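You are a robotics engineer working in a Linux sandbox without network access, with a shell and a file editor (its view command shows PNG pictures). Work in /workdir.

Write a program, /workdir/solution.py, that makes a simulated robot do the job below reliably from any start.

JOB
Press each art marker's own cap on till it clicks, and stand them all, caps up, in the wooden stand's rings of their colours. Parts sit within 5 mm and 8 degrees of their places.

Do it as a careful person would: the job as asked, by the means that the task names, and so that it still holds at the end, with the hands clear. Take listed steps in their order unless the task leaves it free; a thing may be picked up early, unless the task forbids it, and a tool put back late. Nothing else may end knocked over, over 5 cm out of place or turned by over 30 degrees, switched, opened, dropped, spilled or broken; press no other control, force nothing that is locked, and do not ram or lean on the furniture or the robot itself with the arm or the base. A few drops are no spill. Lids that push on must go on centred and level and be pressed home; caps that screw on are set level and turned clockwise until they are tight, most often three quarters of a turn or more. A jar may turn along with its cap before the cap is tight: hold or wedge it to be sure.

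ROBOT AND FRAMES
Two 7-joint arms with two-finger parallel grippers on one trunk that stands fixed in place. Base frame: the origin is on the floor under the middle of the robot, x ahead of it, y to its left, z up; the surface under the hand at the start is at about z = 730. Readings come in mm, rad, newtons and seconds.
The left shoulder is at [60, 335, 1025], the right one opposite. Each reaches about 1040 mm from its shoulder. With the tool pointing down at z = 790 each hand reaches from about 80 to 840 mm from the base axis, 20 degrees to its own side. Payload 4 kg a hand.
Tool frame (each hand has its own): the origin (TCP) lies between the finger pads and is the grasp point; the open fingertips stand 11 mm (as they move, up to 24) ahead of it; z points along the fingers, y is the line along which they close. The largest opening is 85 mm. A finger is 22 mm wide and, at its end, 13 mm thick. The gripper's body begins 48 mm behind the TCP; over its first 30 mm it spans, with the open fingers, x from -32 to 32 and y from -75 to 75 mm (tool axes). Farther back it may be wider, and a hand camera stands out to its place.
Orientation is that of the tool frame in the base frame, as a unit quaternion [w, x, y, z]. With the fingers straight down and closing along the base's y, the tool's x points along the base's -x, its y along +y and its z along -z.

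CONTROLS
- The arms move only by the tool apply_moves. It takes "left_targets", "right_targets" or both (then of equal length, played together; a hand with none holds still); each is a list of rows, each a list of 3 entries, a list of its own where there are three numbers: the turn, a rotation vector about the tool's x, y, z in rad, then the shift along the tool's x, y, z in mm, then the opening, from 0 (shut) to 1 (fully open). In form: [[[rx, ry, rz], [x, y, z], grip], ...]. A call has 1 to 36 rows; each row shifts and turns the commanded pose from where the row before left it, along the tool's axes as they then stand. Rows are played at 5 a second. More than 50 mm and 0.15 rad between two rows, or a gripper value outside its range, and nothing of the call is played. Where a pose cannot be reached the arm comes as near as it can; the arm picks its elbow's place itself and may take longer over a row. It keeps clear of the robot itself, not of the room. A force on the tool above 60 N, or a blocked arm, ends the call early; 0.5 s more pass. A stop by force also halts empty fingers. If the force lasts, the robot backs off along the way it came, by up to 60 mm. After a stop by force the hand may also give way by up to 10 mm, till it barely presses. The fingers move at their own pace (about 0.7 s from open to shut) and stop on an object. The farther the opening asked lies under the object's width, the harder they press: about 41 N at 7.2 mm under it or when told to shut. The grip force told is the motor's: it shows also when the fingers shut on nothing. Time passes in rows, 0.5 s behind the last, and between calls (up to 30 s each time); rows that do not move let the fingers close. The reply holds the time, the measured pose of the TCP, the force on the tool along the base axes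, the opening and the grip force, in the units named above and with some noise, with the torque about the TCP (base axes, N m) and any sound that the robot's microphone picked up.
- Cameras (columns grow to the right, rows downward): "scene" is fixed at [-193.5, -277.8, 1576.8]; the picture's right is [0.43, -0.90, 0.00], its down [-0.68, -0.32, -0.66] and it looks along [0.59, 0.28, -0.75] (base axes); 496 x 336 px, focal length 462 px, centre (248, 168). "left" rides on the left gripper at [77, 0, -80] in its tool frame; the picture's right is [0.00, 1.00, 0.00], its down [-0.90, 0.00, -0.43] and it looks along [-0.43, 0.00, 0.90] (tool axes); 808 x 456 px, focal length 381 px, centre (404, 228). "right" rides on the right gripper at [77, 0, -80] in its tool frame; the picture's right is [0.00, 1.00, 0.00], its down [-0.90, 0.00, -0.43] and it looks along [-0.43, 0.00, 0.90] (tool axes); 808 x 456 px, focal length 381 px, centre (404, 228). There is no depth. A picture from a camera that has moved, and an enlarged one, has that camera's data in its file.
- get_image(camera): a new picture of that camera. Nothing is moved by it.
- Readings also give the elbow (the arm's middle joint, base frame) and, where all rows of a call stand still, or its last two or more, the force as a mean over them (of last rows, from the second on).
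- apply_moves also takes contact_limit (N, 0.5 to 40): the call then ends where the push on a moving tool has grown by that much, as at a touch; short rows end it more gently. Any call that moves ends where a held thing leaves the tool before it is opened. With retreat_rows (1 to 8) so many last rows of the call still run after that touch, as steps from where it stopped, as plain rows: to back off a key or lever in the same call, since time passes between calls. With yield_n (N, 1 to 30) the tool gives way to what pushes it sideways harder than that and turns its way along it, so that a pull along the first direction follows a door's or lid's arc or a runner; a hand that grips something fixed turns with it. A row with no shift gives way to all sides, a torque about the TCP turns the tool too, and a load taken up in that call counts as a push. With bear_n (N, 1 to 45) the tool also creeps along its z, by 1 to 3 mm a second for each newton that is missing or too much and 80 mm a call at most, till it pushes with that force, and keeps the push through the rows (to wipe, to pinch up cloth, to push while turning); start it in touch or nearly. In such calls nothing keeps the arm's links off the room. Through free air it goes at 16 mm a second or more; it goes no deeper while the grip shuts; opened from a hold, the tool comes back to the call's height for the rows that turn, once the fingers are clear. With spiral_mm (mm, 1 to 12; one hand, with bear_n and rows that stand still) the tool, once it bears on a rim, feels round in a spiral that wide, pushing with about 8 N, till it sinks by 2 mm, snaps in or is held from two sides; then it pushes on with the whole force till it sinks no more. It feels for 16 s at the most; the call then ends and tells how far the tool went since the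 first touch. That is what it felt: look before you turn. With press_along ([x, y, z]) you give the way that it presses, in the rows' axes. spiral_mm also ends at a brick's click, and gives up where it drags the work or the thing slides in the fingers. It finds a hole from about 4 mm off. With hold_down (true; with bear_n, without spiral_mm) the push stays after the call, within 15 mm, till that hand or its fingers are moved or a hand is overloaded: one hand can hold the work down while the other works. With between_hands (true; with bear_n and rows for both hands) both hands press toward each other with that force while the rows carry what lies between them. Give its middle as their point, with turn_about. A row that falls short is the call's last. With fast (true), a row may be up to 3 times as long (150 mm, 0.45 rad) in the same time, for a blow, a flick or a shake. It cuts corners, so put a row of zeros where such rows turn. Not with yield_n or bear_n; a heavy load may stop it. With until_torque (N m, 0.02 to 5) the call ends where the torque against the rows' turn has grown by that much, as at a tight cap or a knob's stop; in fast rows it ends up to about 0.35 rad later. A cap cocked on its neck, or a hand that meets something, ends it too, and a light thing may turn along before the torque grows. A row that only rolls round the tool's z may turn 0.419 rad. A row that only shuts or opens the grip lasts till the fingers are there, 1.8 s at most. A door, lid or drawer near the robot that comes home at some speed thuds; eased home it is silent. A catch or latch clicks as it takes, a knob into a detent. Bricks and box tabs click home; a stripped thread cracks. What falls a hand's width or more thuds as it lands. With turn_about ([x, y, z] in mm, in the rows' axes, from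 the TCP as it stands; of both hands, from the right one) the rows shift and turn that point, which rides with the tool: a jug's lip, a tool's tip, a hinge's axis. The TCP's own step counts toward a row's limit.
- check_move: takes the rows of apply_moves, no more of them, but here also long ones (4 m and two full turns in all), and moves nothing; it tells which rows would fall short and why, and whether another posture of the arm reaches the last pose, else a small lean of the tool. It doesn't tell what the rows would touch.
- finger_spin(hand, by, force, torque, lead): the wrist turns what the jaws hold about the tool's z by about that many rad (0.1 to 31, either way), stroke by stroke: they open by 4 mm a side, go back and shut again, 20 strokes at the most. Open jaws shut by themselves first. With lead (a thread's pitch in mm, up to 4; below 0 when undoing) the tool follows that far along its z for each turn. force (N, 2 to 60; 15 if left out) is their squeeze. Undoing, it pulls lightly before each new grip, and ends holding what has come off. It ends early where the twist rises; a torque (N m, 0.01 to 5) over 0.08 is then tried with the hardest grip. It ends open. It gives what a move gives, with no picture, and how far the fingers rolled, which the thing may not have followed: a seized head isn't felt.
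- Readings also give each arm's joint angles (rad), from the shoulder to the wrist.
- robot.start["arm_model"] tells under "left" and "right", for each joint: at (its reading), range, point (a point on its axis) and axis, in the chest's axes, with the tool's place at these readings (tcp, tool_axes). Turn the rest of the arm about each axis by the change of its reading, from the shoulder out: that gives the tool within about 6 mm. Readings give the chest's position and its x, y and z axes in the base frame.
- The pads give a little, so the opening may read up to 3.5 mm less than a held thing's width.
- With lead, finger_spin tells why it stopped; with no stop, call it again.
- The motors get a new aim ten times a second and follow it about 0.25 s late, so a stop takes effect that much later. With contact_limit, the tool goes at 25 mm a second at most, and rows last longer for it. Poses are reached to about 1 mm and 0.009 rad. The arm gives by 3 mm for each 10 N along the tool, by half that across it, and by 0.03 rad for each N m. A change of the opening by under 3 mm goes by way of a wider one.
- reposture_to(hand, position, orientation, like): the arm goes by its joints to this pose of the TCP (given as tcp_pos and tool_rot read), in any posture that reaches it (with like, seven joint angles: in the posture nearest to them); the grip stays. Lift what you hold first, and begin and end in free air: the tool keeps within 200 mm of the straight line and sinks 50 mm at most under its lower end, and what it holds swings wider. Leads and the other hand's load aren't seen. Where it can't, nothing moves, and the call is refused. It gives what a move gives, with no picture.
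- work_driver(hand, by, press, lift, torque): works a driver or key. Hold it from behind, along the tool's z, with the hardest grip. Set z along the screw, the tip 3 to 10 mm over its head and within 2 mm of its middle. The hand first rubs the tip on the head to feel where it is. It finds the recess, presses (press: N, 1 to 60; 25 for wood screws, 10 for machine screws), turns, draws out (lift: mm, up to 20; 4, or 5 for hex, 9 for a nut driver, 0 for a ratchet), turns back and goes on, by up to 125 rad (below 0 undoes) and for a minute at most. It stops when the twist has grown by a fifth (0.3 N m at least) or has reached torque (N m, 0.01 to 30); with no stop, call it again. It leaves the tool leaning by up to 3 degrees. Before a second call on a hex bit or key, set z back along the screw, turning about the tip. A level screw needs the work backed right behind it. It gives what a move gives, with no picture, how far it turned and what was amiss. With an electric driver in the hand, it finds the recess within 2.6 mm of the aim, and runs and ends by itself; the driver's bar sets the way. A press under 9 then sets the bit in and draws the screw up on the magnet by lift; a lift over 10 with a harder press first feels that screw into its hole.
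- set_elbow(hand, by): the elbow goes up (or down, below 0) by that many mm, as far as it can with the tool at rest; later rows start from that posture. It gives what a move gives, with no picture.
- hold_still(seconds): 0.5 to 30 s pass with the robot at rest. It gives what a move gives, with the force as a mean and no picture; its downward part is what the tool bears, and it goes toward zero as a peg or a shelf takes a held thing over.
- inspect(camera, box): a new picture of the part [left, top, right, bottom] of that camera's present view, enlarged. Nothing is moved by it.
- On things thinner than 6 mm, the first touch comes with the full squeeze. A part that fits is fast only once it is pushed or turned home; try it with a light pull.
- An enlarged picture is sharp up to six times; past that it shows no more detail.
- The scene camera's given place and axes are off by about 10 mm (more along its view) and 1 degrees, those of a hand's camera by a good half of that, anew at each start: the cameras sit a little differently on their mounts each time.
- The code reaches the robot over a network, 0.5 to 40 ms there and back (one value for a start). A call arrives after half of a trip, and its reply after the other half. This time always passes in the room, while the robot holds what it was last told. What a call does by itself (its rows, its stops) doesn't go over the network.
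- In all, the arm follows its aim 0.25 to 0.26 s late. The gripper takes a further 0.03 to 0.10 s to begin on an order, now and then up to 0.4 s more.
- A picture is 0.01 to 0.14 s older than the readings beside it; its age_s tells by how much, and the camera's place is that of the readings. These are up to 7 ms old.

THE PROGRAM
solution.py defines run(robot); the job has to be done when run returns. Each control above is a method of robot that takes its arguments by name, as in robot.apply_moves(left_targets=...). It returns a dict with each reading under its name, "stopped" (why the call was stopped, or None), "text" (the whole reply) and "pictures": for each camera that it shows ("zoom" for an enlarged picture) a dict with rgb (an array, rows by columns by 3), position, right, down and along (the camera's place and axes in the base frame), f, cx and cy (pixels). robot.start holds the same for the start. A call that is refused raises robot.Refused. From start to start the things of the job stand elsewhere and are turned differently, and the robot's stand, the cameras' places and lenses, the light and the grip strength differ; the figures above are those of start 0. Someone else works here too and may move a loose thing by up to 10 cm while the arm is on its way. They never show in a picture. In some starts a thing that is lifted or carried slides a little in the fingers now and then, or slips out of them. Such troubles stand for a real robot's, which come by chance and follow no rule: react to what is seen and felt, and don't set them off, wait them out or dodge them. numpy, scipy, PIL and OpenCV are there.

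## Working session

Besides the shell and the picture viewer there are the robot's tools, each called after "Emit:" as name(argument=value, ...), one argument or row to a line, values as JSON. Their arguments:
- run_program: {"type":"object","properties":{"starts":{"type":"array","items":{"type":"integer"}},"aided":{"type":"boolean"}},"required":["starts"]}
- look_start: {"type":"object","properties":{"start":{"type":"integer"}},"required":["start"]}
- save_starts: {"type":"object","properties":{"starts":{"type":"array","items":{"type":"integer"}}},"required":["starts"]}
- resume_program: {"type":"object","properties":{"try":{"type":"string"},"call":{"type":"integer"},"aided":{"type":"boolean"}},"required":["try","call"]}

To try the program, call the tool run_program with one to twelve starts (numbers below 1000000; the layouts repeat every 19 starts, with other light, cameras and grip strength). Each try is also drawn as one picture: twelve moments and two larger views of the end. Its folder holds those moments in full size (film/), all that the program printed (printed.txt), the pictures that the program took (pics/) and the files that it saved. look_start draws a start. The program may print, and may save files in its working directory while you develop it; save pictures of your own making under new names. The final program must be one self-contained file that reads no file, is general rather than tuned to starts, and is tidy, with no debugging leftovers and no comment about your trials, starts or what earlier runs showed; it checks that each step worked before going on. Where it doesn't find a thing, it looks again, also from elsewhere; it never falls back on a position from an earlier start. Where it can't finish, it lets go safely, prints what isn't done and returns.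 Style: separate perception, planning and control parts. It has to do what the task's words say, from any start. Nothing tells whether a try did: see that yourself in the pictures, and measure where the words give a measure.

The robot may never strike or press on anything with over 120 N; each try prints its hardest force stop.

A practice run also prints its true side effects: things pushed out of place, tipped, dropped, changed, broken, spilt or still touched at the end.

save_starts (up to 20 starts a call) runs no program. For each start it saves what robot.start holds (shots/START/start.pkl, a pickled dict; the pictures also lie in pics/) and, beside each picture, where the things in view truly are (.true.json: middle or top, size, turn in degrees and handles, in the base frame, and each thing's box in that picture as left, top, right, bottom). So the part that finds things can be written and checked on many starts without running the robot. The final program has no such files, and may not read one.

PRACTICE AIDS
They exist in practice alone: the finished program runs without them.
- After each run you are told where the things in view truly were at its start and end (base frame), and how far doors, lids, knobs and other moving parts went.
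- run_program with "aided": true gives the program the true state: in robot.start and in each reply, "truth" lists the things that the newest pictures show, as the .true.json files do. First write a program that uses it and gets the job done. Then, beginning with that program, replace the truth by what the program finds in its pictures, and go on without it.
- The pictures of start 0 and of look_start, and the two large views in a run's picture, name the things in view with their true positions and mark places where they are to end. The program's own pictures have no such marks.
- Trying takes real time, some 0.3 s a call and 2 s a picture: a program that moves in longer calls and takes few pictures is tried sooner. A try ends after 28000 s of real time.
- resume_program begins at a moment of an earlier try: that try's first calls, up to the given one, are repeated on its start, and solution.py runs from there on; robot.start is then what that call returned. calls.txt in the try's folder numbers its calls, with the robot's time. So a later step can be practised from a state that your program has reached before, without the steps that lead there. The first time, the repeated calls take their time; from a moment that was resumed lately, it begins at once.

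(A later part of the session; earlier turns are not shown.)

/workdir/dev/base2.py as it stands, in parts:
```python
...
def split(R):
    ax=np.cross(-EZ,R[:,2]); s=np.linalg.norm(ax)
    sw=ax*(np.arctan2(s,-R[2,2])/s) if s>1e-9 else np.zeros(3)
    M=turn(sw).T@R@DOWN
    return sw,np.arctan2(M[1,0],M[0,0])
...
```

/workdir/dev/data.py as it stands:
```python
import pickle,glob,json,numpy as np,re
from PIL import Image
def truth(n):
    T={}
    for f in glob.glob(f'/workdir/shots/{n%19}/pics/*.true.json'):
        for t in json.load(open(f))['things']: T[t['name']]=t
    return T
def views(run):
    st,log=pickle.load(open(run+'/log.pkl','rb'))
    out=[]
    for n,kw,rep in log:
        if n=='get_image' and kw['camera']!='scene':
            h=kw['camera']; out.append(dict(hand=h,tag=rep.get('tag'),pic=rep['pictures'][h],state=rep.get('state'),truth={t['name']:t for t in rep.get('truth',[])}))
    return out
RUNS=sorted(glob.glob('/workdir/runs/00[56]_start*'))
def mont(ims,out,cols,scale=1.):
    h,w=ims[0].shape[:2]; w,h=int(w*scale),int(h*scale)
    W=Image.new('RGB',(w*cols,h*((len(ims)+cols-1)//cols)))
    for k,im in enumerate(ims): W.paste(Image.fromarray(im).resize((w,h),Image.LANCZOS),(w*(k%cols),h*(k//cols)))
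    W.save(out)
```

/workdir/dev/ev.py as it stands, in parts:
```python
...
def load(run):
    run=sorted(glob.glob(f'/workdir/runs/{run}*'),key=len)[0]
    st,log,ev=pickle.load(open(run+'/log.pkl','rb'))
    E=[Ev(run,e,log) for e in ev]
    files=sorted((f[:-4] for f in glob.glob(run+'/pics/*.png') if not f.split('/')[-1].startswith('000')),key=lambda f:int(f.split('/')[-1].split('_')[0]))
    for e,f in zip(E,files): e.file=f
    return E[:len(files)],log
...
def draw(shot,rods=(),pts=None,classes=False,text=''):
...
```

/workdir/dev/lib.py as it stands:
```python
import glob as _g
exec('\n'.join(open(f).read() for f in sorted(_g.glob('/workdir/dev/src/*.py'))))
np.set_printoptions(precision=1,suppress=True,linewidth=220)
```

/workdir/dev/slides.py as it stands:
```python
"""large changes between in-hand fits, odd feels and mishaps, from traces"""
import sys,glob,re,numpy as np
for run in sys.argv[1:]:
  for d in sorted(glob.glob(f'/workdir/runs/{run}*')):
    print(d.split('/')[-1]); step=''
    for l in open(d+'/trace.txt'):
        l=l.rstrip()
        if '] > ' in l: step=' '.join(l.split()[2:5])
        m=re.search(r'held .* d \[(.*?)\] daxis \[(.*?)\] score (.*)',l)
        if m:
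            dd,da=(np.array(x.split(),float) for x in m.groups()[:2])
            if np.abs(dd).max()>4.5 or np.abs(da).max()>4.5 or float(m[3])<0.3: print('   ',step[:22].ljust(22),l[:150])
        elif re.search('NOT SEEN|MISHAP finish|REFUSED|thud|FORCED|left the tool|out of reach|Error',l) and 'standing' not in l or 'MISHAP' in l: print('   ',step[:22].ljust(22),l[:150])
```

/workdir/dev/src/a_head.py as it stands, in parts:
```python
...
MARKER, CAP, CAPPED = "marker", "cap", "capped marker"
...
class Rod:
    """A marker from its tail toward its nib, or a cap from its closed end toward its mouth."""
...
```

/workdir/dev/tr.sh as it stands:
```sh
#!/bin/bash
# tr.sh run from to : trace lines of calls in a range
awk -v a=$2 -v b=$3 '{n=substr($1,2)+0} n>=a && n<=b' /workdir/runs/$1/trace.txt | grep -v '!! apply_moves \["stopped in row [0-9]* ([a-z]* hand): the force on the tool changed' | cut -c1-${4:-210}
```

Emit:
run_program(
  starts=[7,14,15,11,9,20],
  aided=true,
)

```text
start 7: the program ran to its end; ended at 966 s after 571 calls; force stops 0; side effects: none; picture: runs/012_start7/film.png
truly, at the start (base frame, mm): marker stand middle [456.0, 6.0, 761.0], turned -28.0 degrees; red art marker middle [473.0, 227.0, 738.0], turned -90.0 degrees; orange art marker middle [313.0, 180.0, 738.0], turned -94.0 degrees; yellow art marker middle [491.0, 119.0, 738.0], turned -92.0 degrees; green art marker middle [283.0, 294.0, 738.0], turned -83.0 degrees; teal art marker middle [322.0, 127.0, 738.0], turned -86.0 degrees; blue art marker middle [490.0, 176.0, 738.0], turned -95.0 degrees; purple art marker middle [292.0, 221.0, 738.0], turned -89.0 degrees; pink art marker middle [509.0, 290.0, 738.0], turned -87.0 degrees; red art marker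 cap middle [255.0, -201.0, 740.0], turned 85.0 degrees; orange art marker cap middle [356.0, -267.0, 740.0], turned 84.0 degrees; yellow art marker cap middle [263.0, -313.0, 740.0], turned 98.0 degrees; green art marker cap middle [405.0, -132.0, 740.0], turned 86.0 degrees; teal art marker cap middle [418.0, -308.0, 740.0], turned 86.0 degrees; blue art marker cap middle [225.0, -242.0, 740.0], turned 96.0 degrees; purple art marker cap middle [379.0, -215.0, 740.0], turned 99.0 degrees
truly, at the end (base frame, mm): marker stand middle [457.0, 6.0, 761.0], turned -29.0 degrees; red art marker middle [387.0, 17.0, 805.0], turned -91.0 degrees; orange art marker middle [426.0, -4.0, 805.0], turned 108.0 degrees; yellow art marker middle [464.0, -25.0, 805.0], turned -65.0 degrees; green art marker middle [503.0, -47.0, 805.0], turned -65.0 degrees; teal art marker middle [410.0, 59.0, 823.0], turned -95.0 degrees; blue art marker middle [449.0, 38.0, 823.0], turned 141.0 degrees; purple art marker middle [488.0, 16.0, 823.0], turned -89.0 degrees; pink art marker middle [527.0, -4.0, 823.0], turned 140.0 degrees; red art marker cap middle [387.0, 18.0, 859.0], turned 179.0 degrees; orange art marker cap middle [426.0, -5.0, 859.0], turned 9.0 degrees; yellow art marker cap middle [463.0, -25.0, 859.0], turned -155.0 degrees; green art marker cap middle [502.0, -46.0, 859.0], turned -155.0 degrees; teal art marker cap middle [410.0, 60.0, 877.0], turned 175.0 degrees; blue art marker cap middle [450.0, 37.0, 877.0], turned 52.0 degrees; purple art marker cap middle [488.0, 16.0, 877.0], turned 46.0 degrees
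A step did not work: the marker or the stand was not where it had been seen.
A step did not work: a move ended early: stopped in row 3 (left hand): the held thing left the tool; the commanded pose is now the measured one.
A step did not work: a move ended early: stopped in row 13 (left hand): the held thing left the tool; the commanded pose is now the measured one.
The purple marker slipped out of the left hand.
All markers are capped and stand.

start 14: the program ran to its end; ended at 980 s after 570 calls; force stops 0; side effects: none; picture: runs/012_start14/film.png
truly, at the start (base frame, mm): marker stand middle [503.0, -8.0, 761.0], turned -139.0 degrees; red art marker middle [575.0, 220.0, 738.0], turned -92.0 degrees; orange art marker middle [375.0, 186.0, 738.0], turned -90.0 degrees; yellow art marker middle [565.0, 124.0, 738.0], turned -85.0 degrees; green art marker middle [398.0, 297.0, 738.0], turned -91.0 degrees; teal art marker middle [400.0, 137.0, 738.0], turned -82.0 degrees; blue art marker middle [567.0, 171.0, 738.0], turned -85.0 degrees; purple art marker middle [418.0, 258.0, 738.0], turned -87.0 degrees; pink art marker middle [569.0, 309.0, 738.0], turned -90.0 degrees; red art marker cap middle [341.0, -198.0, 740.0], turned 83.0 degrees; orange art marker cap middle [454.0, -255.0, 740.0], turned 88.0 degrees; yellow art marker cap middle [390.0, -332.0, 740.0], turned 105.0 degrees; green art marker cap middle [460.0, -141.0, 740.0], turned 78.0 degrees; teal art marker cap middle [524.0, -291.0, 740.0], turned 90.0 degrees; blue art marker cap middle [374.0, -285.0, 740.0], turned 105.0 degrees; purple art marker cap middle [521.0, -175.0, 740.0], turned 101.0 degrees
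truly, at the end (base frame, mm): marker stand middle [503.0, -8.0, 761.0], turned -139.0 degrees; orange art marker middle [504.0, 25.0, 805.0], turned -2.0 degrees; yellow art marker middle [471.0, -4.0, 805.0], turned -90.0 degrees; green art marker middle [438.0, -33.0, 805.0], turned -1.0 degrees; teal art marker middle [569.0, 16.0, 823.0], turned -15.0 degrees; blue art marker middle [536.0, -13.0, 823.0], turned 1.0 degrees; purple art marker middle [503.0, -41.0, 823.0], turned -103.0 degrees; pink art marker middle [470.0, -70.0, 823.0], turned 0.0 degrees; red art marker cap middle [537.0, 54.0, 859.0], turned 170.0 degrees; orange art marker cap middle [503.0, 25.0, 859.0], turned -91.0 degrees; yellow art marker cap middle [471.0, -3.0, 859.0], turned 180.0 degrees; green art marker cap middle [437.0, -33.0, 859.0], turned -76.0 degrees; teal art marker cap middle [569.0, 16.0, 877.0], turned -104.0 degrees; blue art marker cap middle [535.0, -12.0, 877.0], turned -99.0 degrees; purple art marker cap middle [503.0, -41.0, 877.0], turned 170.0 degrees; pink art marker cap middle [469.0, -70.0, 877.0], turned -93.0 degrees
A step did not work: the fingers did not close on the marker.
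A step did not work: the marker or the stand was not where it had been seen.
A step did not work: the capped marker had slid in the right hand.
All markers are capped and stand.

start 15: the program ran to its end; ended at 870 s after 506 calls; force stops 0; side effects: none; picture: runs/012_start15/film.png
truly, at the start (base frame, mm): marker stand middle [499.0, -22.0, 761.0], turned 119.0 degrees; red art marker middle [579.0, 238.0, 738.0], turned -88.0 degrees; orange art marker middle [420.0, 189.0, 738.0], turned -95.0 degrees; yellow art marker middle [596.0, 144.0, 738.0], turned -87.0 degrees; green art marker middle [418.0, 275.0, 738.0], turned -84.0 degrees; teal art marker middle [385.0, 118.0, 738.0], turned -88.0 degrees; blue art marker middle [578.0, 195.0, 738.0], turned -84.0 degrees; purple art marker middle [414.0, 233.0, 738.0], turned -89.0 degrees; pink art marker middle [629.0, 277.0, 738.0], turned -92.0 degrees; red art marker cap middle [378.0, -198.0, 740.0], turned 87.0 degrees; orange art marker cap middle [461.0, -258.0, 740.0], turned 83.0 degrees; yellow art marker cap middle [407.0, -307.0, 740.0], turned 103.0 degrees; green art marker cap middle [534.0, -152.0, 740.0], turned 85.0 degrees; teal art marker cap middle [469.0, -320.0, 740.0], turned 84.0 degrees; blue art marker cap middle [392.0, -264.0, 740.0], turned 106.0 degrees; purple art marker cap middle [501.0, -203.0, 740.0], turned 99.0 degrees
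truly, at the end (base frame, mm): marker stand middle [499.0, -22.0, 761.0], turned 119.0 degrees; red art marker middle [552.0, -68.0, 805.0], turned -89.0 degrees; orange art marker middle [530.0, -29.0, 805.0], turned -29.0 degrees; yellow art marker middle [509.0, 8.0, 805.0], turned -92.0 degrees; green art marker middle [487.0, 47.0, 805.0], turned -94.0 degrees; teal art marker middle [510.0, -91.0, 823.0], turned -70.0 degrees; blue art marker middle [488.0, -53.0, 823.0], turned -68.0 degrees; purple art marker middle [467.0, -14.0, 823.0], turned -74.0 degrees; pink art marker middle [446.0, 24.0, 823.0], turned -70.0 degrees; red art marker cap middle [552.0, -67.0, 859.0], turned 175.0 degrees; orange art marker cap middle [529.0, -29.0, 859.0], turned -114.0 degrees; yellow art marker cap middle [509.0, 9.0, 859.0], turned -180.0 degrees; green art marker cap middle [487.0, 48.0, 859.0], turned -168.0 degrees; teal art marker cap middle [510.0, -91.0, 877.0], turned -159.0 degrees; blue art marker cap middle [488.0, -52.0, 877.0], turned -171.0 degrees; purple art marker cap middle [467.0, -14.0, 877.0], turned -159.0 degrees
A step did not work: the marker or the stand was not where it had been seen.
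All markers are capped and stand.

start 11: the program ran to its end; ended at 888 s after 513 calls; force stops 0; side effects: none; picture: runs/012_start11/film.png
truly, at the start (base frame, mm): marker stand middle [395.0, 34.0, 761.0], turned 79.0 degrees; red art marker middle [533.0, 281.0, 738.0], turned -87.0 degrees; orange art marker middle [357.0, 229.0, 738.0], turned -95.0 degrees; yellow art marker middle [502.0, 176.0, 738.0], turned -88.0 degrees; green art marker middle [334.0, 336.0, 738.0], turned -92.0 degrees; teal art marker middle [346.0, 181.0, 738.0], turned -86.0 degrees; blue art marker middle [548.0, 227.0, 738.0], turned -88.0 degrees; purple art marker middle [343.0, 283.0, 738.0], turned -90.0 degrees; pink art marker middle [544.0, 352.0, 738.0], turned -97.0 degrees; red art marker cap middle [336.0, -156.0, 740.0], turned 88.0 degrees; orange art marker cap middle [396.0, -217.0, 740.0], turned 83.0 degrees; yellow art marker cap middle [309.0, -272.0, 740.0], turned 102.0 degrees; green art marker cap middle [389.0, -103.0, 740.0], turned 77.0 degrees; teal art marker cap middle [443.0, -254.0, 740.0], turned 86.0 degrees; blue art marker cap middle [330.0, -218.0, 740.0], turned 102.0 degrees; purple art marker cap middle [420.0, -155.0, 740.0], turned 98.0 degrees
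truly, at the end (base frame, mm): marker stand middle [395.0, 34.0, 761.0], turned 79.0 degrees; red art marker middle [406.0, -37.0, 805.0], turned -89.0 degrees; orange art marker middle [414.0, 7.0, 805.0], turned -96.0 degrees; yellow art marker middle [423.0, 51.0, 805.0], turned -90.0 degrees; green art marker middle [432.0, 94.0, 805.0], turned -89.0 degrees; teal art marker middle [359.0, -27.0, 823.0], turned -95.0 degrees; blue art marker middle [366.0, 17.0, 823.0], turned -89.0 degrees; purple art marker middle [376.0, 60.0, 823.0], turned -94.0 degrees; pink art marker middle [384.0, 103.0, 823.0], turned -89.0 degrees; red art marker cap middle [406.0, -36.0, 859.0], turned 176.0 degrees; orange art marker cap middle [414.0, 8.0, 859.0], turned 174.0 degrees; yellow art marker cap middle [423.0, 52.0, 859.0], turned 174.0 degrees; green art marker cap middle [432.0, 95.0, 859.0], turned -151.0 degrees; teal art marker cap middle [359.0, -26.0, 877.0], turned -180.0 degrees; blue art marker cap middle [367.0, 18.0, 877.0], turned 167.0 degrees; purple art marker cap middle [376.0, 61.0, 877.0], turned 179.0 degrees
A step did not work: the capped marker had slid in the right hand.
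A step did not work: the capped marker had slid in the right hand.
All markers are capped and stand.

start 9: the program ran to its end; ended at 915 s after 541 calls; force stops 0; side effects: none; picture: runs/012_start9/film.png
truly, at the start (base frame, mm): marker stand middle [461.0, -36.0, 761.0], turned -20.0 degrees; red art marker middle [559.0, 218.0, 738.0], turned -90.0 degrees; orange art marker middle [399.0, 176.0, 738.0], turned -87.0 degrees; yellow art marker middle [600.0, 135.0, 738.0], turned -88.0 degrees; green art marker middle [421.0, 276.0, 738.0], turned -92.0 degrees; teal art marker middle [396.0, 93.0, 738.0], turned -83.0 degrees; blue art marker middle [625.0, 171.0, 738.0], turned -89.0 degrees; purple art marker middle [396.0, 217.0, 738.0], turned -85.0 degrees; pink art marker middle [572.0, 270.0, 738.0], turned -94.0 degrees; red art marker cap middle [340.0, -209.0, 740.0], turned 85.0 degrees; orange art marker cap middle [497.0, -261.0, 740.0], turned 91.0 degrees; yellow art marker cap middle [405.0, -313.0, 740.0], turned 102.0 degrees; green art marker cap middle [477.0, -163.0, 740.0], turned 77.0 degrees; teal art marker cap middle [516.0, -336.0, 740.0], turned 89.0 degrees; blue art marker cap middle [402.0, -271.0, 740.0], turned 101.0 degrees; purple art marker cap middle [513.0, -212.0, 740.0], turned 103.0 degrees
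truly, at the end (base frame, mm): marker stand middle [461.0, -36.0, 761.0], turned -20.0 degrees; red art marker middle [390.0, -35.0, 805.0], turned -89.0 degrees; orange art marker middle [431.0, -51.0, 805.0], turned -60.0 degrees; yellow art marker middle [473.0, -66.0, 805.0], turned -60.0 degrees; green art marker middle [514.0, -80.0, 805.0], turned -56.0 degrees; teal art marker middle [407.0, 10.0, 823.0], turned -88.0 degrees; blue art marker middle [448.0, -6.0, 823.0], turned 149.0 degrees; purple art marker middle [490.0, -20.0, 823.0], turned 145.0 degrees; pink art marker middle [532.0, -35.0, 823.0], turned 151.0 degrees; red art marker cap middle [390.0, -35.0, 859.0], turned 170.0 degrees; orange art marker cap middle [431.0, -50.0, 859.0], turned -150.0 degrees; yellow art marker cap middle [472.0, -65.0, 859.0], turned -150.0 degrees; green art marker cap middle [514.0, -80.0, 859.0], turned -145.0 degrees; teal art marker cap middle [407.0, 11.0, 877.0], turned -180.0 degrees; blue art marker cap middle [448.0, -6.0, 877.0], turned 51.0 degrees; purple art marker cap middle [491.0, -20.0, 877.0], turned 60.0 degrees
All markers are capped and stand.

start 20: the program ran to its end; ended at 935 s after 544 calls; force stops 0; side effects: none; picture: runs/012_start20/film.png
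truly, at the start (base frame, mm): marker stand middle [633.0, -51.0, 761.0], turned 179.0 degrees; red art marker middle [695.0, 216.0, 738.0], turned -91.0 degrees; orange art marker middle [511.0, 171.0, 738.0], turned -87.0 degrees; yellow art marker middle [653.0, 129.0, 738.0], turned -83.0 degrees; green art marker middle [493.0, 273.0, 738.0], turned -83.0 degrees; teal art marker middle [502.0, 69.0, 738.0], turned -80.0 degrees; blue art marker middle [674.0, 176.0, 738.0], turned -89.0 degrees; purple art marker middle [479.0, 231.0, 738.0], turned -92.0 degrees; pink art marker middle [719.0, 302.0, 738.0], turned -87.0 degrees; red art marker cap middle [469.0, -206.0, 740.0], turned 84.0 degrees; orange art marker cap middle [610.0, -266.0, 740.0], turned 91.0 degrees; yellow art marker cap middle [498.0, -334.0, 740.0], turned 107.0 degrees; green art marker cap middle [616.0, -153.0, 740.0], turned 86.0 degrees; teal art marker cap middle [643.0, -354.0, 740.0], turned 92.0 degrees; blue art marker cap middle [456.0, -269.0, 740.0], turned 102.0 degrees; purple art marker cap middle [539.0, -209.0, 740.0], turned 96.0 degrees
truly, at the end (base frame, mm): marker stand middle [633.0, -52.0, 761.0], turned 179.0 degrees; yellow art marker middle [612.0, -28.0, 805.0], turned -39.0 degrees; green art marker middle [567.0, -27.0, 805.0], turned -40.0 degrees; blue art marker middle [654.0, -76.0, 823.0], turned -10.0 degrees; purple art marker middle [611.0, -76.0, 823.0], turned -14.0 degrees; pink art marker middle [567.0, -75.0, 823.0], turned -10.0 degrees; green art marker cap middle [566.0, -26.0, 859.0], turned -130.0 degrees; blue art marker cap middle [653.0, -76.0, 877.0], turned -101.0 degrees; purple art marker cap middle [610.0, -76.0, 877.0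], turned -100.0 degrees; pink art marker cap middle [566.0, -75.0, 877.0], turned -100.0 degrees; cartridge box middle [570.0, -420.0, 738.0], turned -96.0 degrees; pastel box middle [470.0, -420.0, 739.0], turned -86.0 degrees; nib tin middle [665.0, -420.0, 738.0], turned -87.0 degrees; pink mailer left inner wall middle [520.0, -528.0, 731.0], turned to -0.0 degrees (shut 90.0, open 0.0); pink mailer left wall top middle [520.0, -558.0, 731.0], turned to -0.0 degrees (shut 90.0, open 0.0); pink mailer left outer wall middle [520.0, -589.0, 731.0], turned to -0.0 degrees (shut 90.0, open 0.0)
truly, parts that move: pink mailer left inner wall turns from 90 (shut) to 0 (open) degrees: -0 at the start, -0 to -0 on the way, -0 at the end; pink mailer left wall top turns from 90 (shut) to 0 (open) degrees: -0 at the start, -0 to -0 on the way, -0 at the end; pink mailer left outer wall turns from 90 (shut) to 0 (open) degrees: -0 at the start, -0 to -0 on the way, -0 at the end
A step did not work: the fingers did not close on the marker.
All markers are capped and stand.
```

```bash
cd /workdir/dev; python slides.py 012 | cut -c1-175; cat moved.py | head -30
```

```text
012_start11
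    stand_up t=527 sw      [311]    held capped marker mid [ 5.7  0.9 79.9] d [0.6 0.1 4.9] daxis [-1.  -0.1  0.1] score 0.67
    stand_up t=628 sw      [369]    held capped marker mid [ 5.2  0.5 67.2] d [ 1.   0.4 -7.9] daxis [-0.7  1.6  0.1] score 0.62
    stand_up t=628 sw      [369] MISHAP stand_up the capped marker had slid in the right hand
    stand_up t=638 sw      [372]    held capped marker mid [ 4.9  0.6 76.2] d [-0.3  0.1  9. ] daxis [ 0.  -1.6  0. ] score 0.37
    stand_up t=638 sw      [372] MISHAP stand_up the capped marker had slid in the right hand
    hand_over t=818 sw     [480]    held capped marker mid [ 3.3 -0.1 16.7] d [-0.  -0.1  0. ] daxis [-0.  -1.2  0. ] score 0.12
012_start14
    fetch red marker       [34] MISHAP fetch the fingers did not close on the marker
    stand_up t=386 sw      [235]    held capped marker mid [10.1 -0.6 63.1] d [  4.1   0.1 -11.1] daxis [ 0.  -0.3 -0. ] score 0.54
    stand_up t=386 sw      [235] MISHAP stand_up the marker or the stand was not where it had been seen
    stand_up t=403 sw      [238]    held capped marker mid [ 8.8 -0.7 72.7] d [-1.3 -0.1  9.6] daxis [-0.3 -1.5  0. ] score 0.98
    stand_up t=403 sw      [238] MISHAP stand_up the capped marker had slid in the right hand
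    hand_over t=922 sw     [542]    held capped marker NOT SEEN
    stand_up t=939 sw      [554]    held capped marker mid [ 6.6  0.1 67.4] d [ 0.7  0.7 -5.1] daxis [ 0.2  2.  -0. ] score 0.34
    stand_up t=939 sw      [556]    held capped marker mid [ 6.4  0.1 73.9] d [-0.2 -0.   6.5] daxis [-0.1 -1.2  0. ] score 1.00
012_start15
    stand_up t=137 sw      [84]    held capped marker mid [ 4.3  0.4 70.9] d [-1.1 -0.1 -4.7] daxis [-0.9  2.9  0.1] score 0.67
    stand_up t=137 sw      [86]    held capped marker mid [ 8.6  0.2 79.1] d [ 4.3 -0.2  8.2] daxis [ 0.3  2.3 -0.1] score 0.38
    stand_up t=137 sw      [86] MISHAP stand_up the marker or the stand was not where it had been seen
    stand_up t=152 sw      [89]    held capped marker mid [ 3.7  1.  80.4] d [-4.9  0.7  1.3] daxis [-0.7 -3.8  0.1] score 0.96
    hand_over t=817 sw     [482]    held capped marker NOT SEEN
012_start20
    search orange marker   [107] MISHAP fetch the fingers did not close on the marker
    hand_over t=877 sw     [517]    held capped marker mid [ 2.8 -0.1 19.3] d [1.2 0.2 0.2] daxis [ 0.  -0.6 -0.2] score 0.23
012_start7
    stand_up t=230 sw      [134]    held capped marker mid [ 7.2  0.1 77.3] d [ 3.6 -0.1  1.2] daxis [ 0.1  5.6 -0.1] score 0.20
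    stand_up t=230 sw      [134] MISHAP stand_up the marker or the stand was not where it had been seen
    stand_up t=245 sw      [137]    held capped marker mid [ 2.1  0.3 78.4] d [-5.1  0.2  1.1] daxis [ 0.2 -4.8 -0. ] score 0.96
    search blue cap        [368]    !! apply_moves ['stopped in row 3 (left hand): the held thing left the tool; the commanded pose is now the measured one']
    search blue cap        [368] MISHAP search a move ended early: stopped in row 3 (left hand): the held thing left the tool; the commanded pose is now the measured one
    search blue cap        [368] MISHAP fetch a move ended early: stopped in row 3 (left hand): the held thing left the tool; the commanded pose is now the measured one
    press_cap t=762 sw     [456]    !! apply_moves ['heard: thud', 'stopped in row 13 (left hand): the held thing left the tool; the commanded pose is now the measured one']
    press_cap t=762 sw     [456] MISHAP press_cap a move ended early: stopped in row 13 (left hand): the held thing left the tool; the commanded pose is now the measured one
    hand_over t=910 sw     [546]    held capped marker NOT SEEN
012_start9
    stand_up t=454 sw      [274]    held capped marker mid [ 5.1  0.4 73. ] d [ 0.6 -0.  -5.6] daxis [ 0.1  1.  -0. ] score 0.64
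    hand_over t=852 sw     [510]    held capped marker NOT SEEN
"""when things truly changed place while not held"""
from ev import *
import sys
E,log=load(sys.argv[1]); last={}
for e in E:
    for n,t in e.truth.items():
        c=np.array(t['centre'])
        if n in last and np.linalg.norm(c-last[n][0])>2.5 and (c[2]<750 or 'stand' in n) and (last[n][0][2]<750 or 'stand' in n): print(last[n][1],'-',e.call,n,last[n][0],'->',c,'yaw',last[n][2],t['yaw'],e.where[-2:])
        last[n]=(c,e.call,t['yaw'])
```

View /workdir/runs/012_start7/film.png

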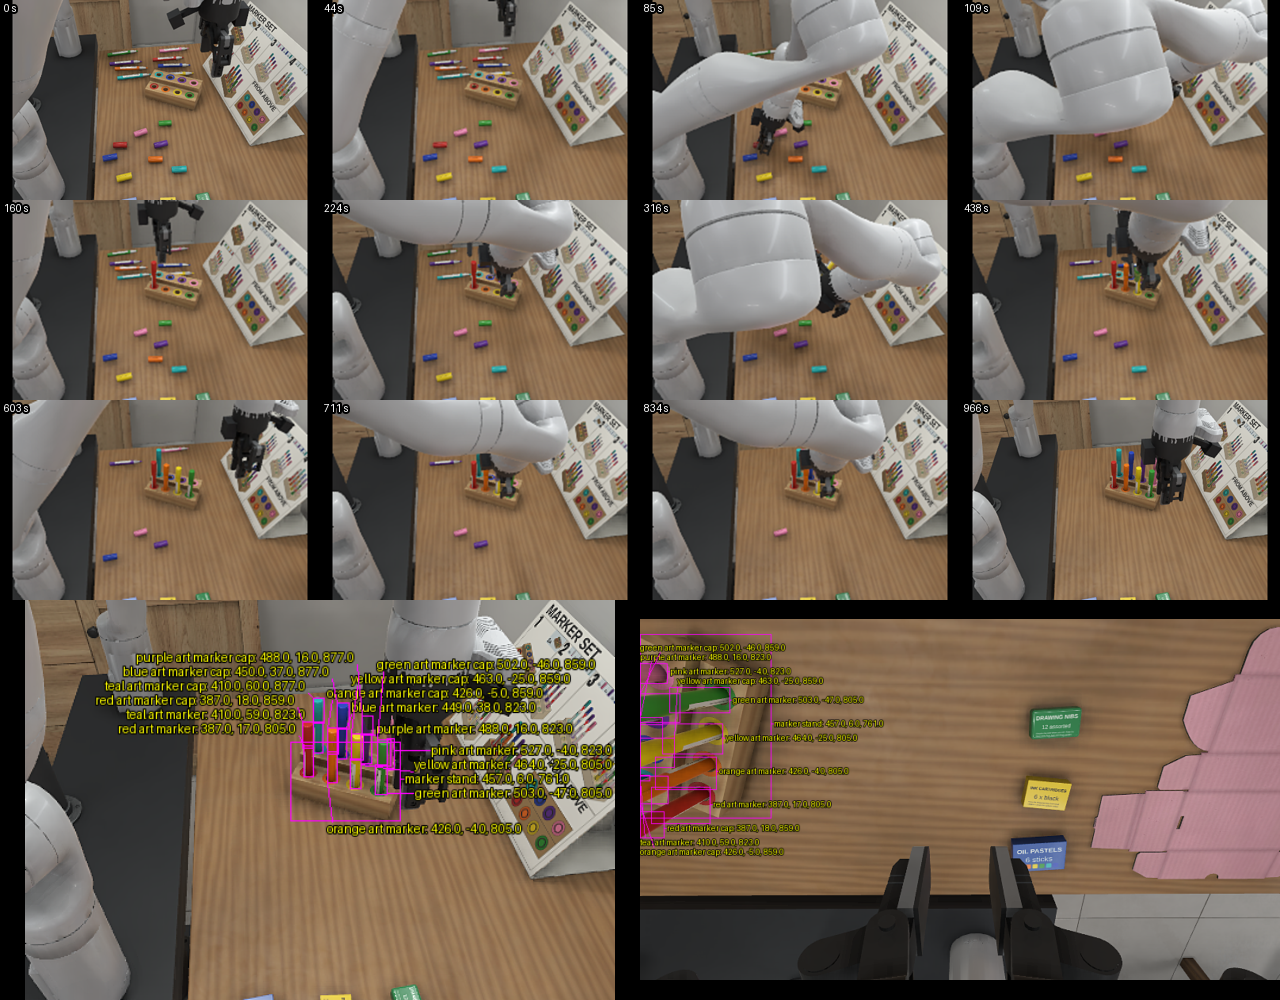

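```bash
cd /workdir/dev; ./tr.sh 012_start7 345 385 150; python moved.py 012_start7; echo; ./tr.sh 012_start20 92 112 150;  python moved.py 012_start20; python moved.py 012_start14; python moved.py 012_start9
```

```text
[346] > search blue cap t=600 sw 31 32
[351] > lay_down left t=607 sw 42 29
[360]    feel left True went 49.0 of 70.0 z 755.3 F [-0.2 -0.2  0.3] tip [423.4 176.8 739.2]
[367] > search blue cap t=632 sw 39 29
[368]    !! apply_moves ['stopped in row 3 (left hand): the held thing left the tool; the commanded pose is now the measured one']
[368] MISHAP search a move ended early: stopped in row 3 (left hand): the held thing left the tool; the commanded pose is now the measured one
[368] MISHAP fetch a move ended early: stopped in row 3 (left hand): the held thing left the tool; the commanded pose is now the measured one
[368] > fetch blue marker t=633 sw 38 29
[375]    feel left True went 24.0 of 27.0 z 754.9 F [ 0.2 -0.2  1.1] tip None
[378]    held marker mid [ 1.5  0.1 17. ] d [ 0.1  0.8 -0.9] daxis [ 0.   0.1 -0.4] score 0.81
[378] > fetch blue cap t=646 sw 28 29
[378] > search blue cap t=646 sw 28 29

[104]    feel left True went 23.5 of 27.0 z 755.0 F [ 0.5 -0.7  0.8] tip None
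[107] MISHAP fetch the fingers did not close on the marker
[107] > fetch orange marker t=187 sw 27 31
97 - 103 orange art marker [511. 171. 738.] -> [475.  97. 738.] yaw -87.0 96.0 ['pick_up', 'grip']
27 - 30 red art marker [575. 220. 738.] -> [487. 218. 738.] yaw -92.0 -92.0 ['pick_up', 'grip']
```

```bash
cd /workdir/dev; cat > t23.py <<'E'
"""pre-grip pictures"""
from ev import *
import sys
ims=[]
for a in sys.argv[1:]:
    run,k=a.split(':'); E=[e for e in load(run)[0] if 'grip' in e.where]
    for i in k.split(','):
        e=E[int(i)]; ims.append(draw(e.shot,[Rod(*e.target)],text=f'{run[9:]} {e.call}')[:,284:524])
mont(ims,'m.png',6,1)
E
python t23.py 012_start14:0,1,2,3,4,5 012_start20:2,3,4,5,15,16
```

```text
(no output)
```

View /workdir/dev/m.png

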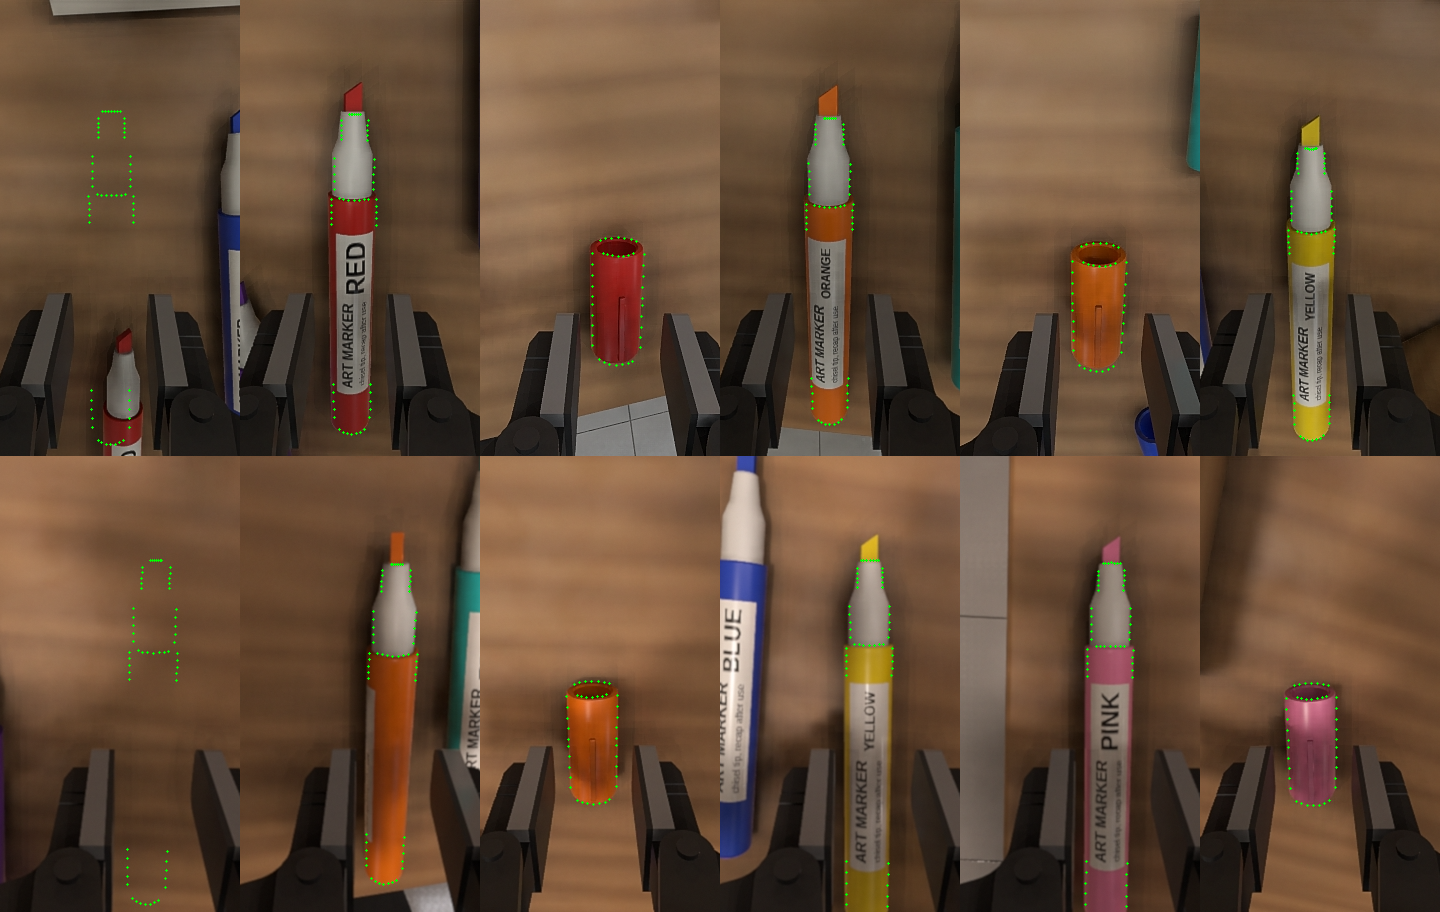

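```bash
cd /workdir/dev; python - <<'E'
from ev import *
E,log=load('012_start7')
for i in range(345,392):
    n,kw,r=log[i]
    if n=='get_image':
        e=[e for e in E if e.call==i+1][0]
        print(i+1,'look',e.hand,e.where[4:],e.lying.get(('blue',CAP)),e.truth.get('blue art marker cap',{}).get('centre'),e.truth.get('blue art marker',{}).get('centre'))
    else: print(i+1,n,[k[0]+str(len(v)) for k,v in kw.items() if 'targets' in k],np.array(r['left_tcp_pos']),r['left_width'],np.array(r['right_tcp_pos']),r['stopped'] and r['stopped'][:50])
ims=[draw(e.shot,text=str(e.call)) for e in E if 345<e.call<390 and 'lay_down' not in e.where and 'grip' not in e.where]
mont(ims[:6],'m.png',2,1)
E
```

```text
346 look right ['attempt', 'next_step', 'fetch', 'pick_up', 'approach'] (array([774.6,  26.6, 738.9]), array([1. , 0.3, 0. ])) [225.0, -242.0, 740.0] [477.0, 325.0, 1013.0]
347 apply_moves ['r10'] [ 476.4  324.8 1030.4] 15.2 [ 561.  -229.1 1031.5] None
348 apply_moves ['r2'] [ 476.3  325.2 1030.3] 15.2 [ 560.9 -228.6 1030.4] None
349 apply_moves ['l10'] [ 733.5   82.3 1003.2] 15.2 [ 561.  -229.  1029.4] None
350 apply_moves ['l2'] [ 734.6   81.4 1004. ] 15.2 [ 561.  -228.7 1029.3] None
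351 look left ['attempt', 'next_step', 'fetch', 'pick_up', 'approach', 'search', 'view'] None [225.0, -242.0, 740.0] [741.0, 79.0, 988.0]
352 apply_moves ['l7'] [ 526.   116.4 1011.9] 15.2 [ 561.  -228.7 1029.3] None
353 apply_moves ['l2'] [ 528.2  116.9 1012.4] 15.2 [ 561.  -228.8 1029.4] None
354 look left ['attempt', 'next_step', 'fetch', 'pick_up', 'approach', 'lay_down', 'view'] (array([843.7,  48.7, 738.9]), array([ 1. , -0.1, -0. ])) [225.0, -242.0, 740.0] [529.0, 117.0, 995.0]
355 apply_moves ['l6'] [ 528.7  277.2 1013.3] 15.2 [ 561.  -228.6 1029.4] None
356 apply_moves ['l2'] [ 527.8  276.  1013. ] 15.2 [ 561.  -228.8 1029.4] None
357 look left ['attempt', 'next_step', 'fetch', 'pick_up', 'approach', 'lay_down', 'view'] (array([843.7,  48.7, 738.9]), array([ 1. , -0.1, -0. ])) [225.0, -242.0, 740.0] [528.0, 276.0, 995.0]
358 apply_moves ['l5'] [469.5 175.9 990. ] 15.2 [ 560.9 -229.  1029.3] None
359 apply_moves ['l6'] [485.6 177.  804.3] 15.2 [ 561.  -228.9 1029.4] None
360 apply_moves ['l24'] [487.6 176.9 755.3] 15.2 [ 561.  -228.8 1029.4] stopped in row 19 (left hand): the force on the to
361 apply_moves ['l2'] [487.7 176.9 755.3] 23.9 [ 561.  -228.8 1029.4] None
362 apply_moves ['l6'] [476.3 177.  885.4] 23.9 [ 561.  -228.8 1029.4] None
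363 apply_moves ['r3'] [476.3 176.7 885.1] 23.9 [ 560.  -257.4 1029.8] None
364 apply_moves ['r2'] [476.4 176.7 885.2] 23.9 [ 560.1 -257.2 1030.1] None
365 apply_moves ['l11'] [748.   59.6 990. ] 26.5 [ 560.  -257.3 1030.2] None
366 apply_moves ['l4'] [801.2  53.8 913.8] 30.5 [ 558.4 -256.7 1031.3] None
367 look left ['attempt', 'next_step', 'fetch', 'pick_up', 'approach'] (array([843.7,  48.7, 738.9]), array([ 1. , -0.1, -0. ])) [225.0, -242.0, 740.0] [490.0, 177.0, 738.0]
368 apply_moves ['l6'] [778.1  54.4 918.2] 25.7 [ 560.3 -256.8 1030.2] stopped in row 3 (left hand): the held thing left 
369 apply_moves ['l10'] [466.7 177.3 991.4] 23.7 [ 560.2 -256.9 1029.8] None
370 apply_moves ['l4'] [476.6 176.4 882.9] 23.7 [ 560.2 -257.1 1029.9] None
371 look left ['attempt', 'next_step', 'fetch', 'pick_up', 'approach'] None [225.0, -242.0, 740.0] [490.0, 177.0, 738.0]
372 apply_moves ['l6'] [487.3 177.  778.6] 23.7 [ 560.2 -257.1 1029.9] None
373 apply_moves ['l2'] [486.4 177.4 778.9] 23.7 [ 560.2 -257.1 1029.9] None
374 look left ['attempt', 'next_step', 'fetch', 'pick_up', 'grip'] None [225.0, -242.0, 740.0] [490.0, 177.0, 738.0]
375 apply_moves ['l9'] [487.7 176.4 754.9] 23.7 [ 560.1 -257.1 1029.9] stopped in row 9 (left hand): the force on the too
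376 apply_moves ['l2'] [487.7 176.3 755.3] 15.4 [ 560.1 -257.1 1029.9] None
377 apply_moves ['l6'] [477.6 178.3 883. ] 15.2 [ 560.2 -257.  1029.9] None
378 look left ['attempt', 'next_step', 'fetch', 'check_hold'] None [225.0, -242.0, 740.0] [480.0, 178.0, 866.0]
379 apply_moves ['r6'] [477.2 178.5 882.8] 15.2 [ 404.  -224.6 1012.4] None
380 reposture_to [] [477.2 178.6 882.8] 15.2 [ 403.5 -224.7 1011.8] None
381 apply_moves ['r2'] [477.2 178.6 882.8] 15.2 [ 404.7 -223.9 1012.9] None
382 look right ['attempt', 'next_step', 'fetch', 'pick_up', 'approach', 'search', 'view'] None [225.0, -242.0, 740.0] [479.0, 179.0, 865.0]
383 apply_moves ['r6'] [477.2 178.6 882.9] 15.2 [ 342.1 -230.8  990.8] None
384 apply_moves ['r4'] [477.2 178.6 882.8] 15.2 [ 287.6 -236.2  873.6] None
385 look right ['attempt', 'next_step', 'fetch', 'pick_up', 'approach'] (array([ 203.8, -244.6,  738.9]), array([1. , 0.1, 0. ])) [225.0, -242.0, 740.0] [479.0, 179.0, 865.0]
386 apply_moves ['r6'] [477.2 178.6 882.8] 15.2 [ 242.5 -239.8  777.7] None
387 apply_moves ['r2'] [477.2 178.6 882.8] 15.2 [ 243.7 -241.   777.8] None
388 look right ['attempt', 'next_step', 'fetch', 'pick_up', 'grip'] (array([ 204.3, -244.4,  738.9]), array([1. , 0.1, 0. ])) [225.0, -242.0, 740.0] [479.0, 179.0, 865.0]
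389 apply_moves ['r10'] [477.2 178.6 882.8] 15.2 [ 233.5 -241.8  756. ] stopped in row 10 (right hand): the force on the t
390 apply_moves ['r2'] [477.2 178.6 882.8] 15.2 [ 233.6 -241.6  756.4] None
391 apply_moves ['r6'] [477.2 178.6 882.8] 15.2 [ 286.8 -236.9  873.4] None
392 look right ['attempt', 'next_step', 'fetch', 'check_hold'] None [278.0, -238.0, 857.0] [479.0, 179.0, 865.0]
```

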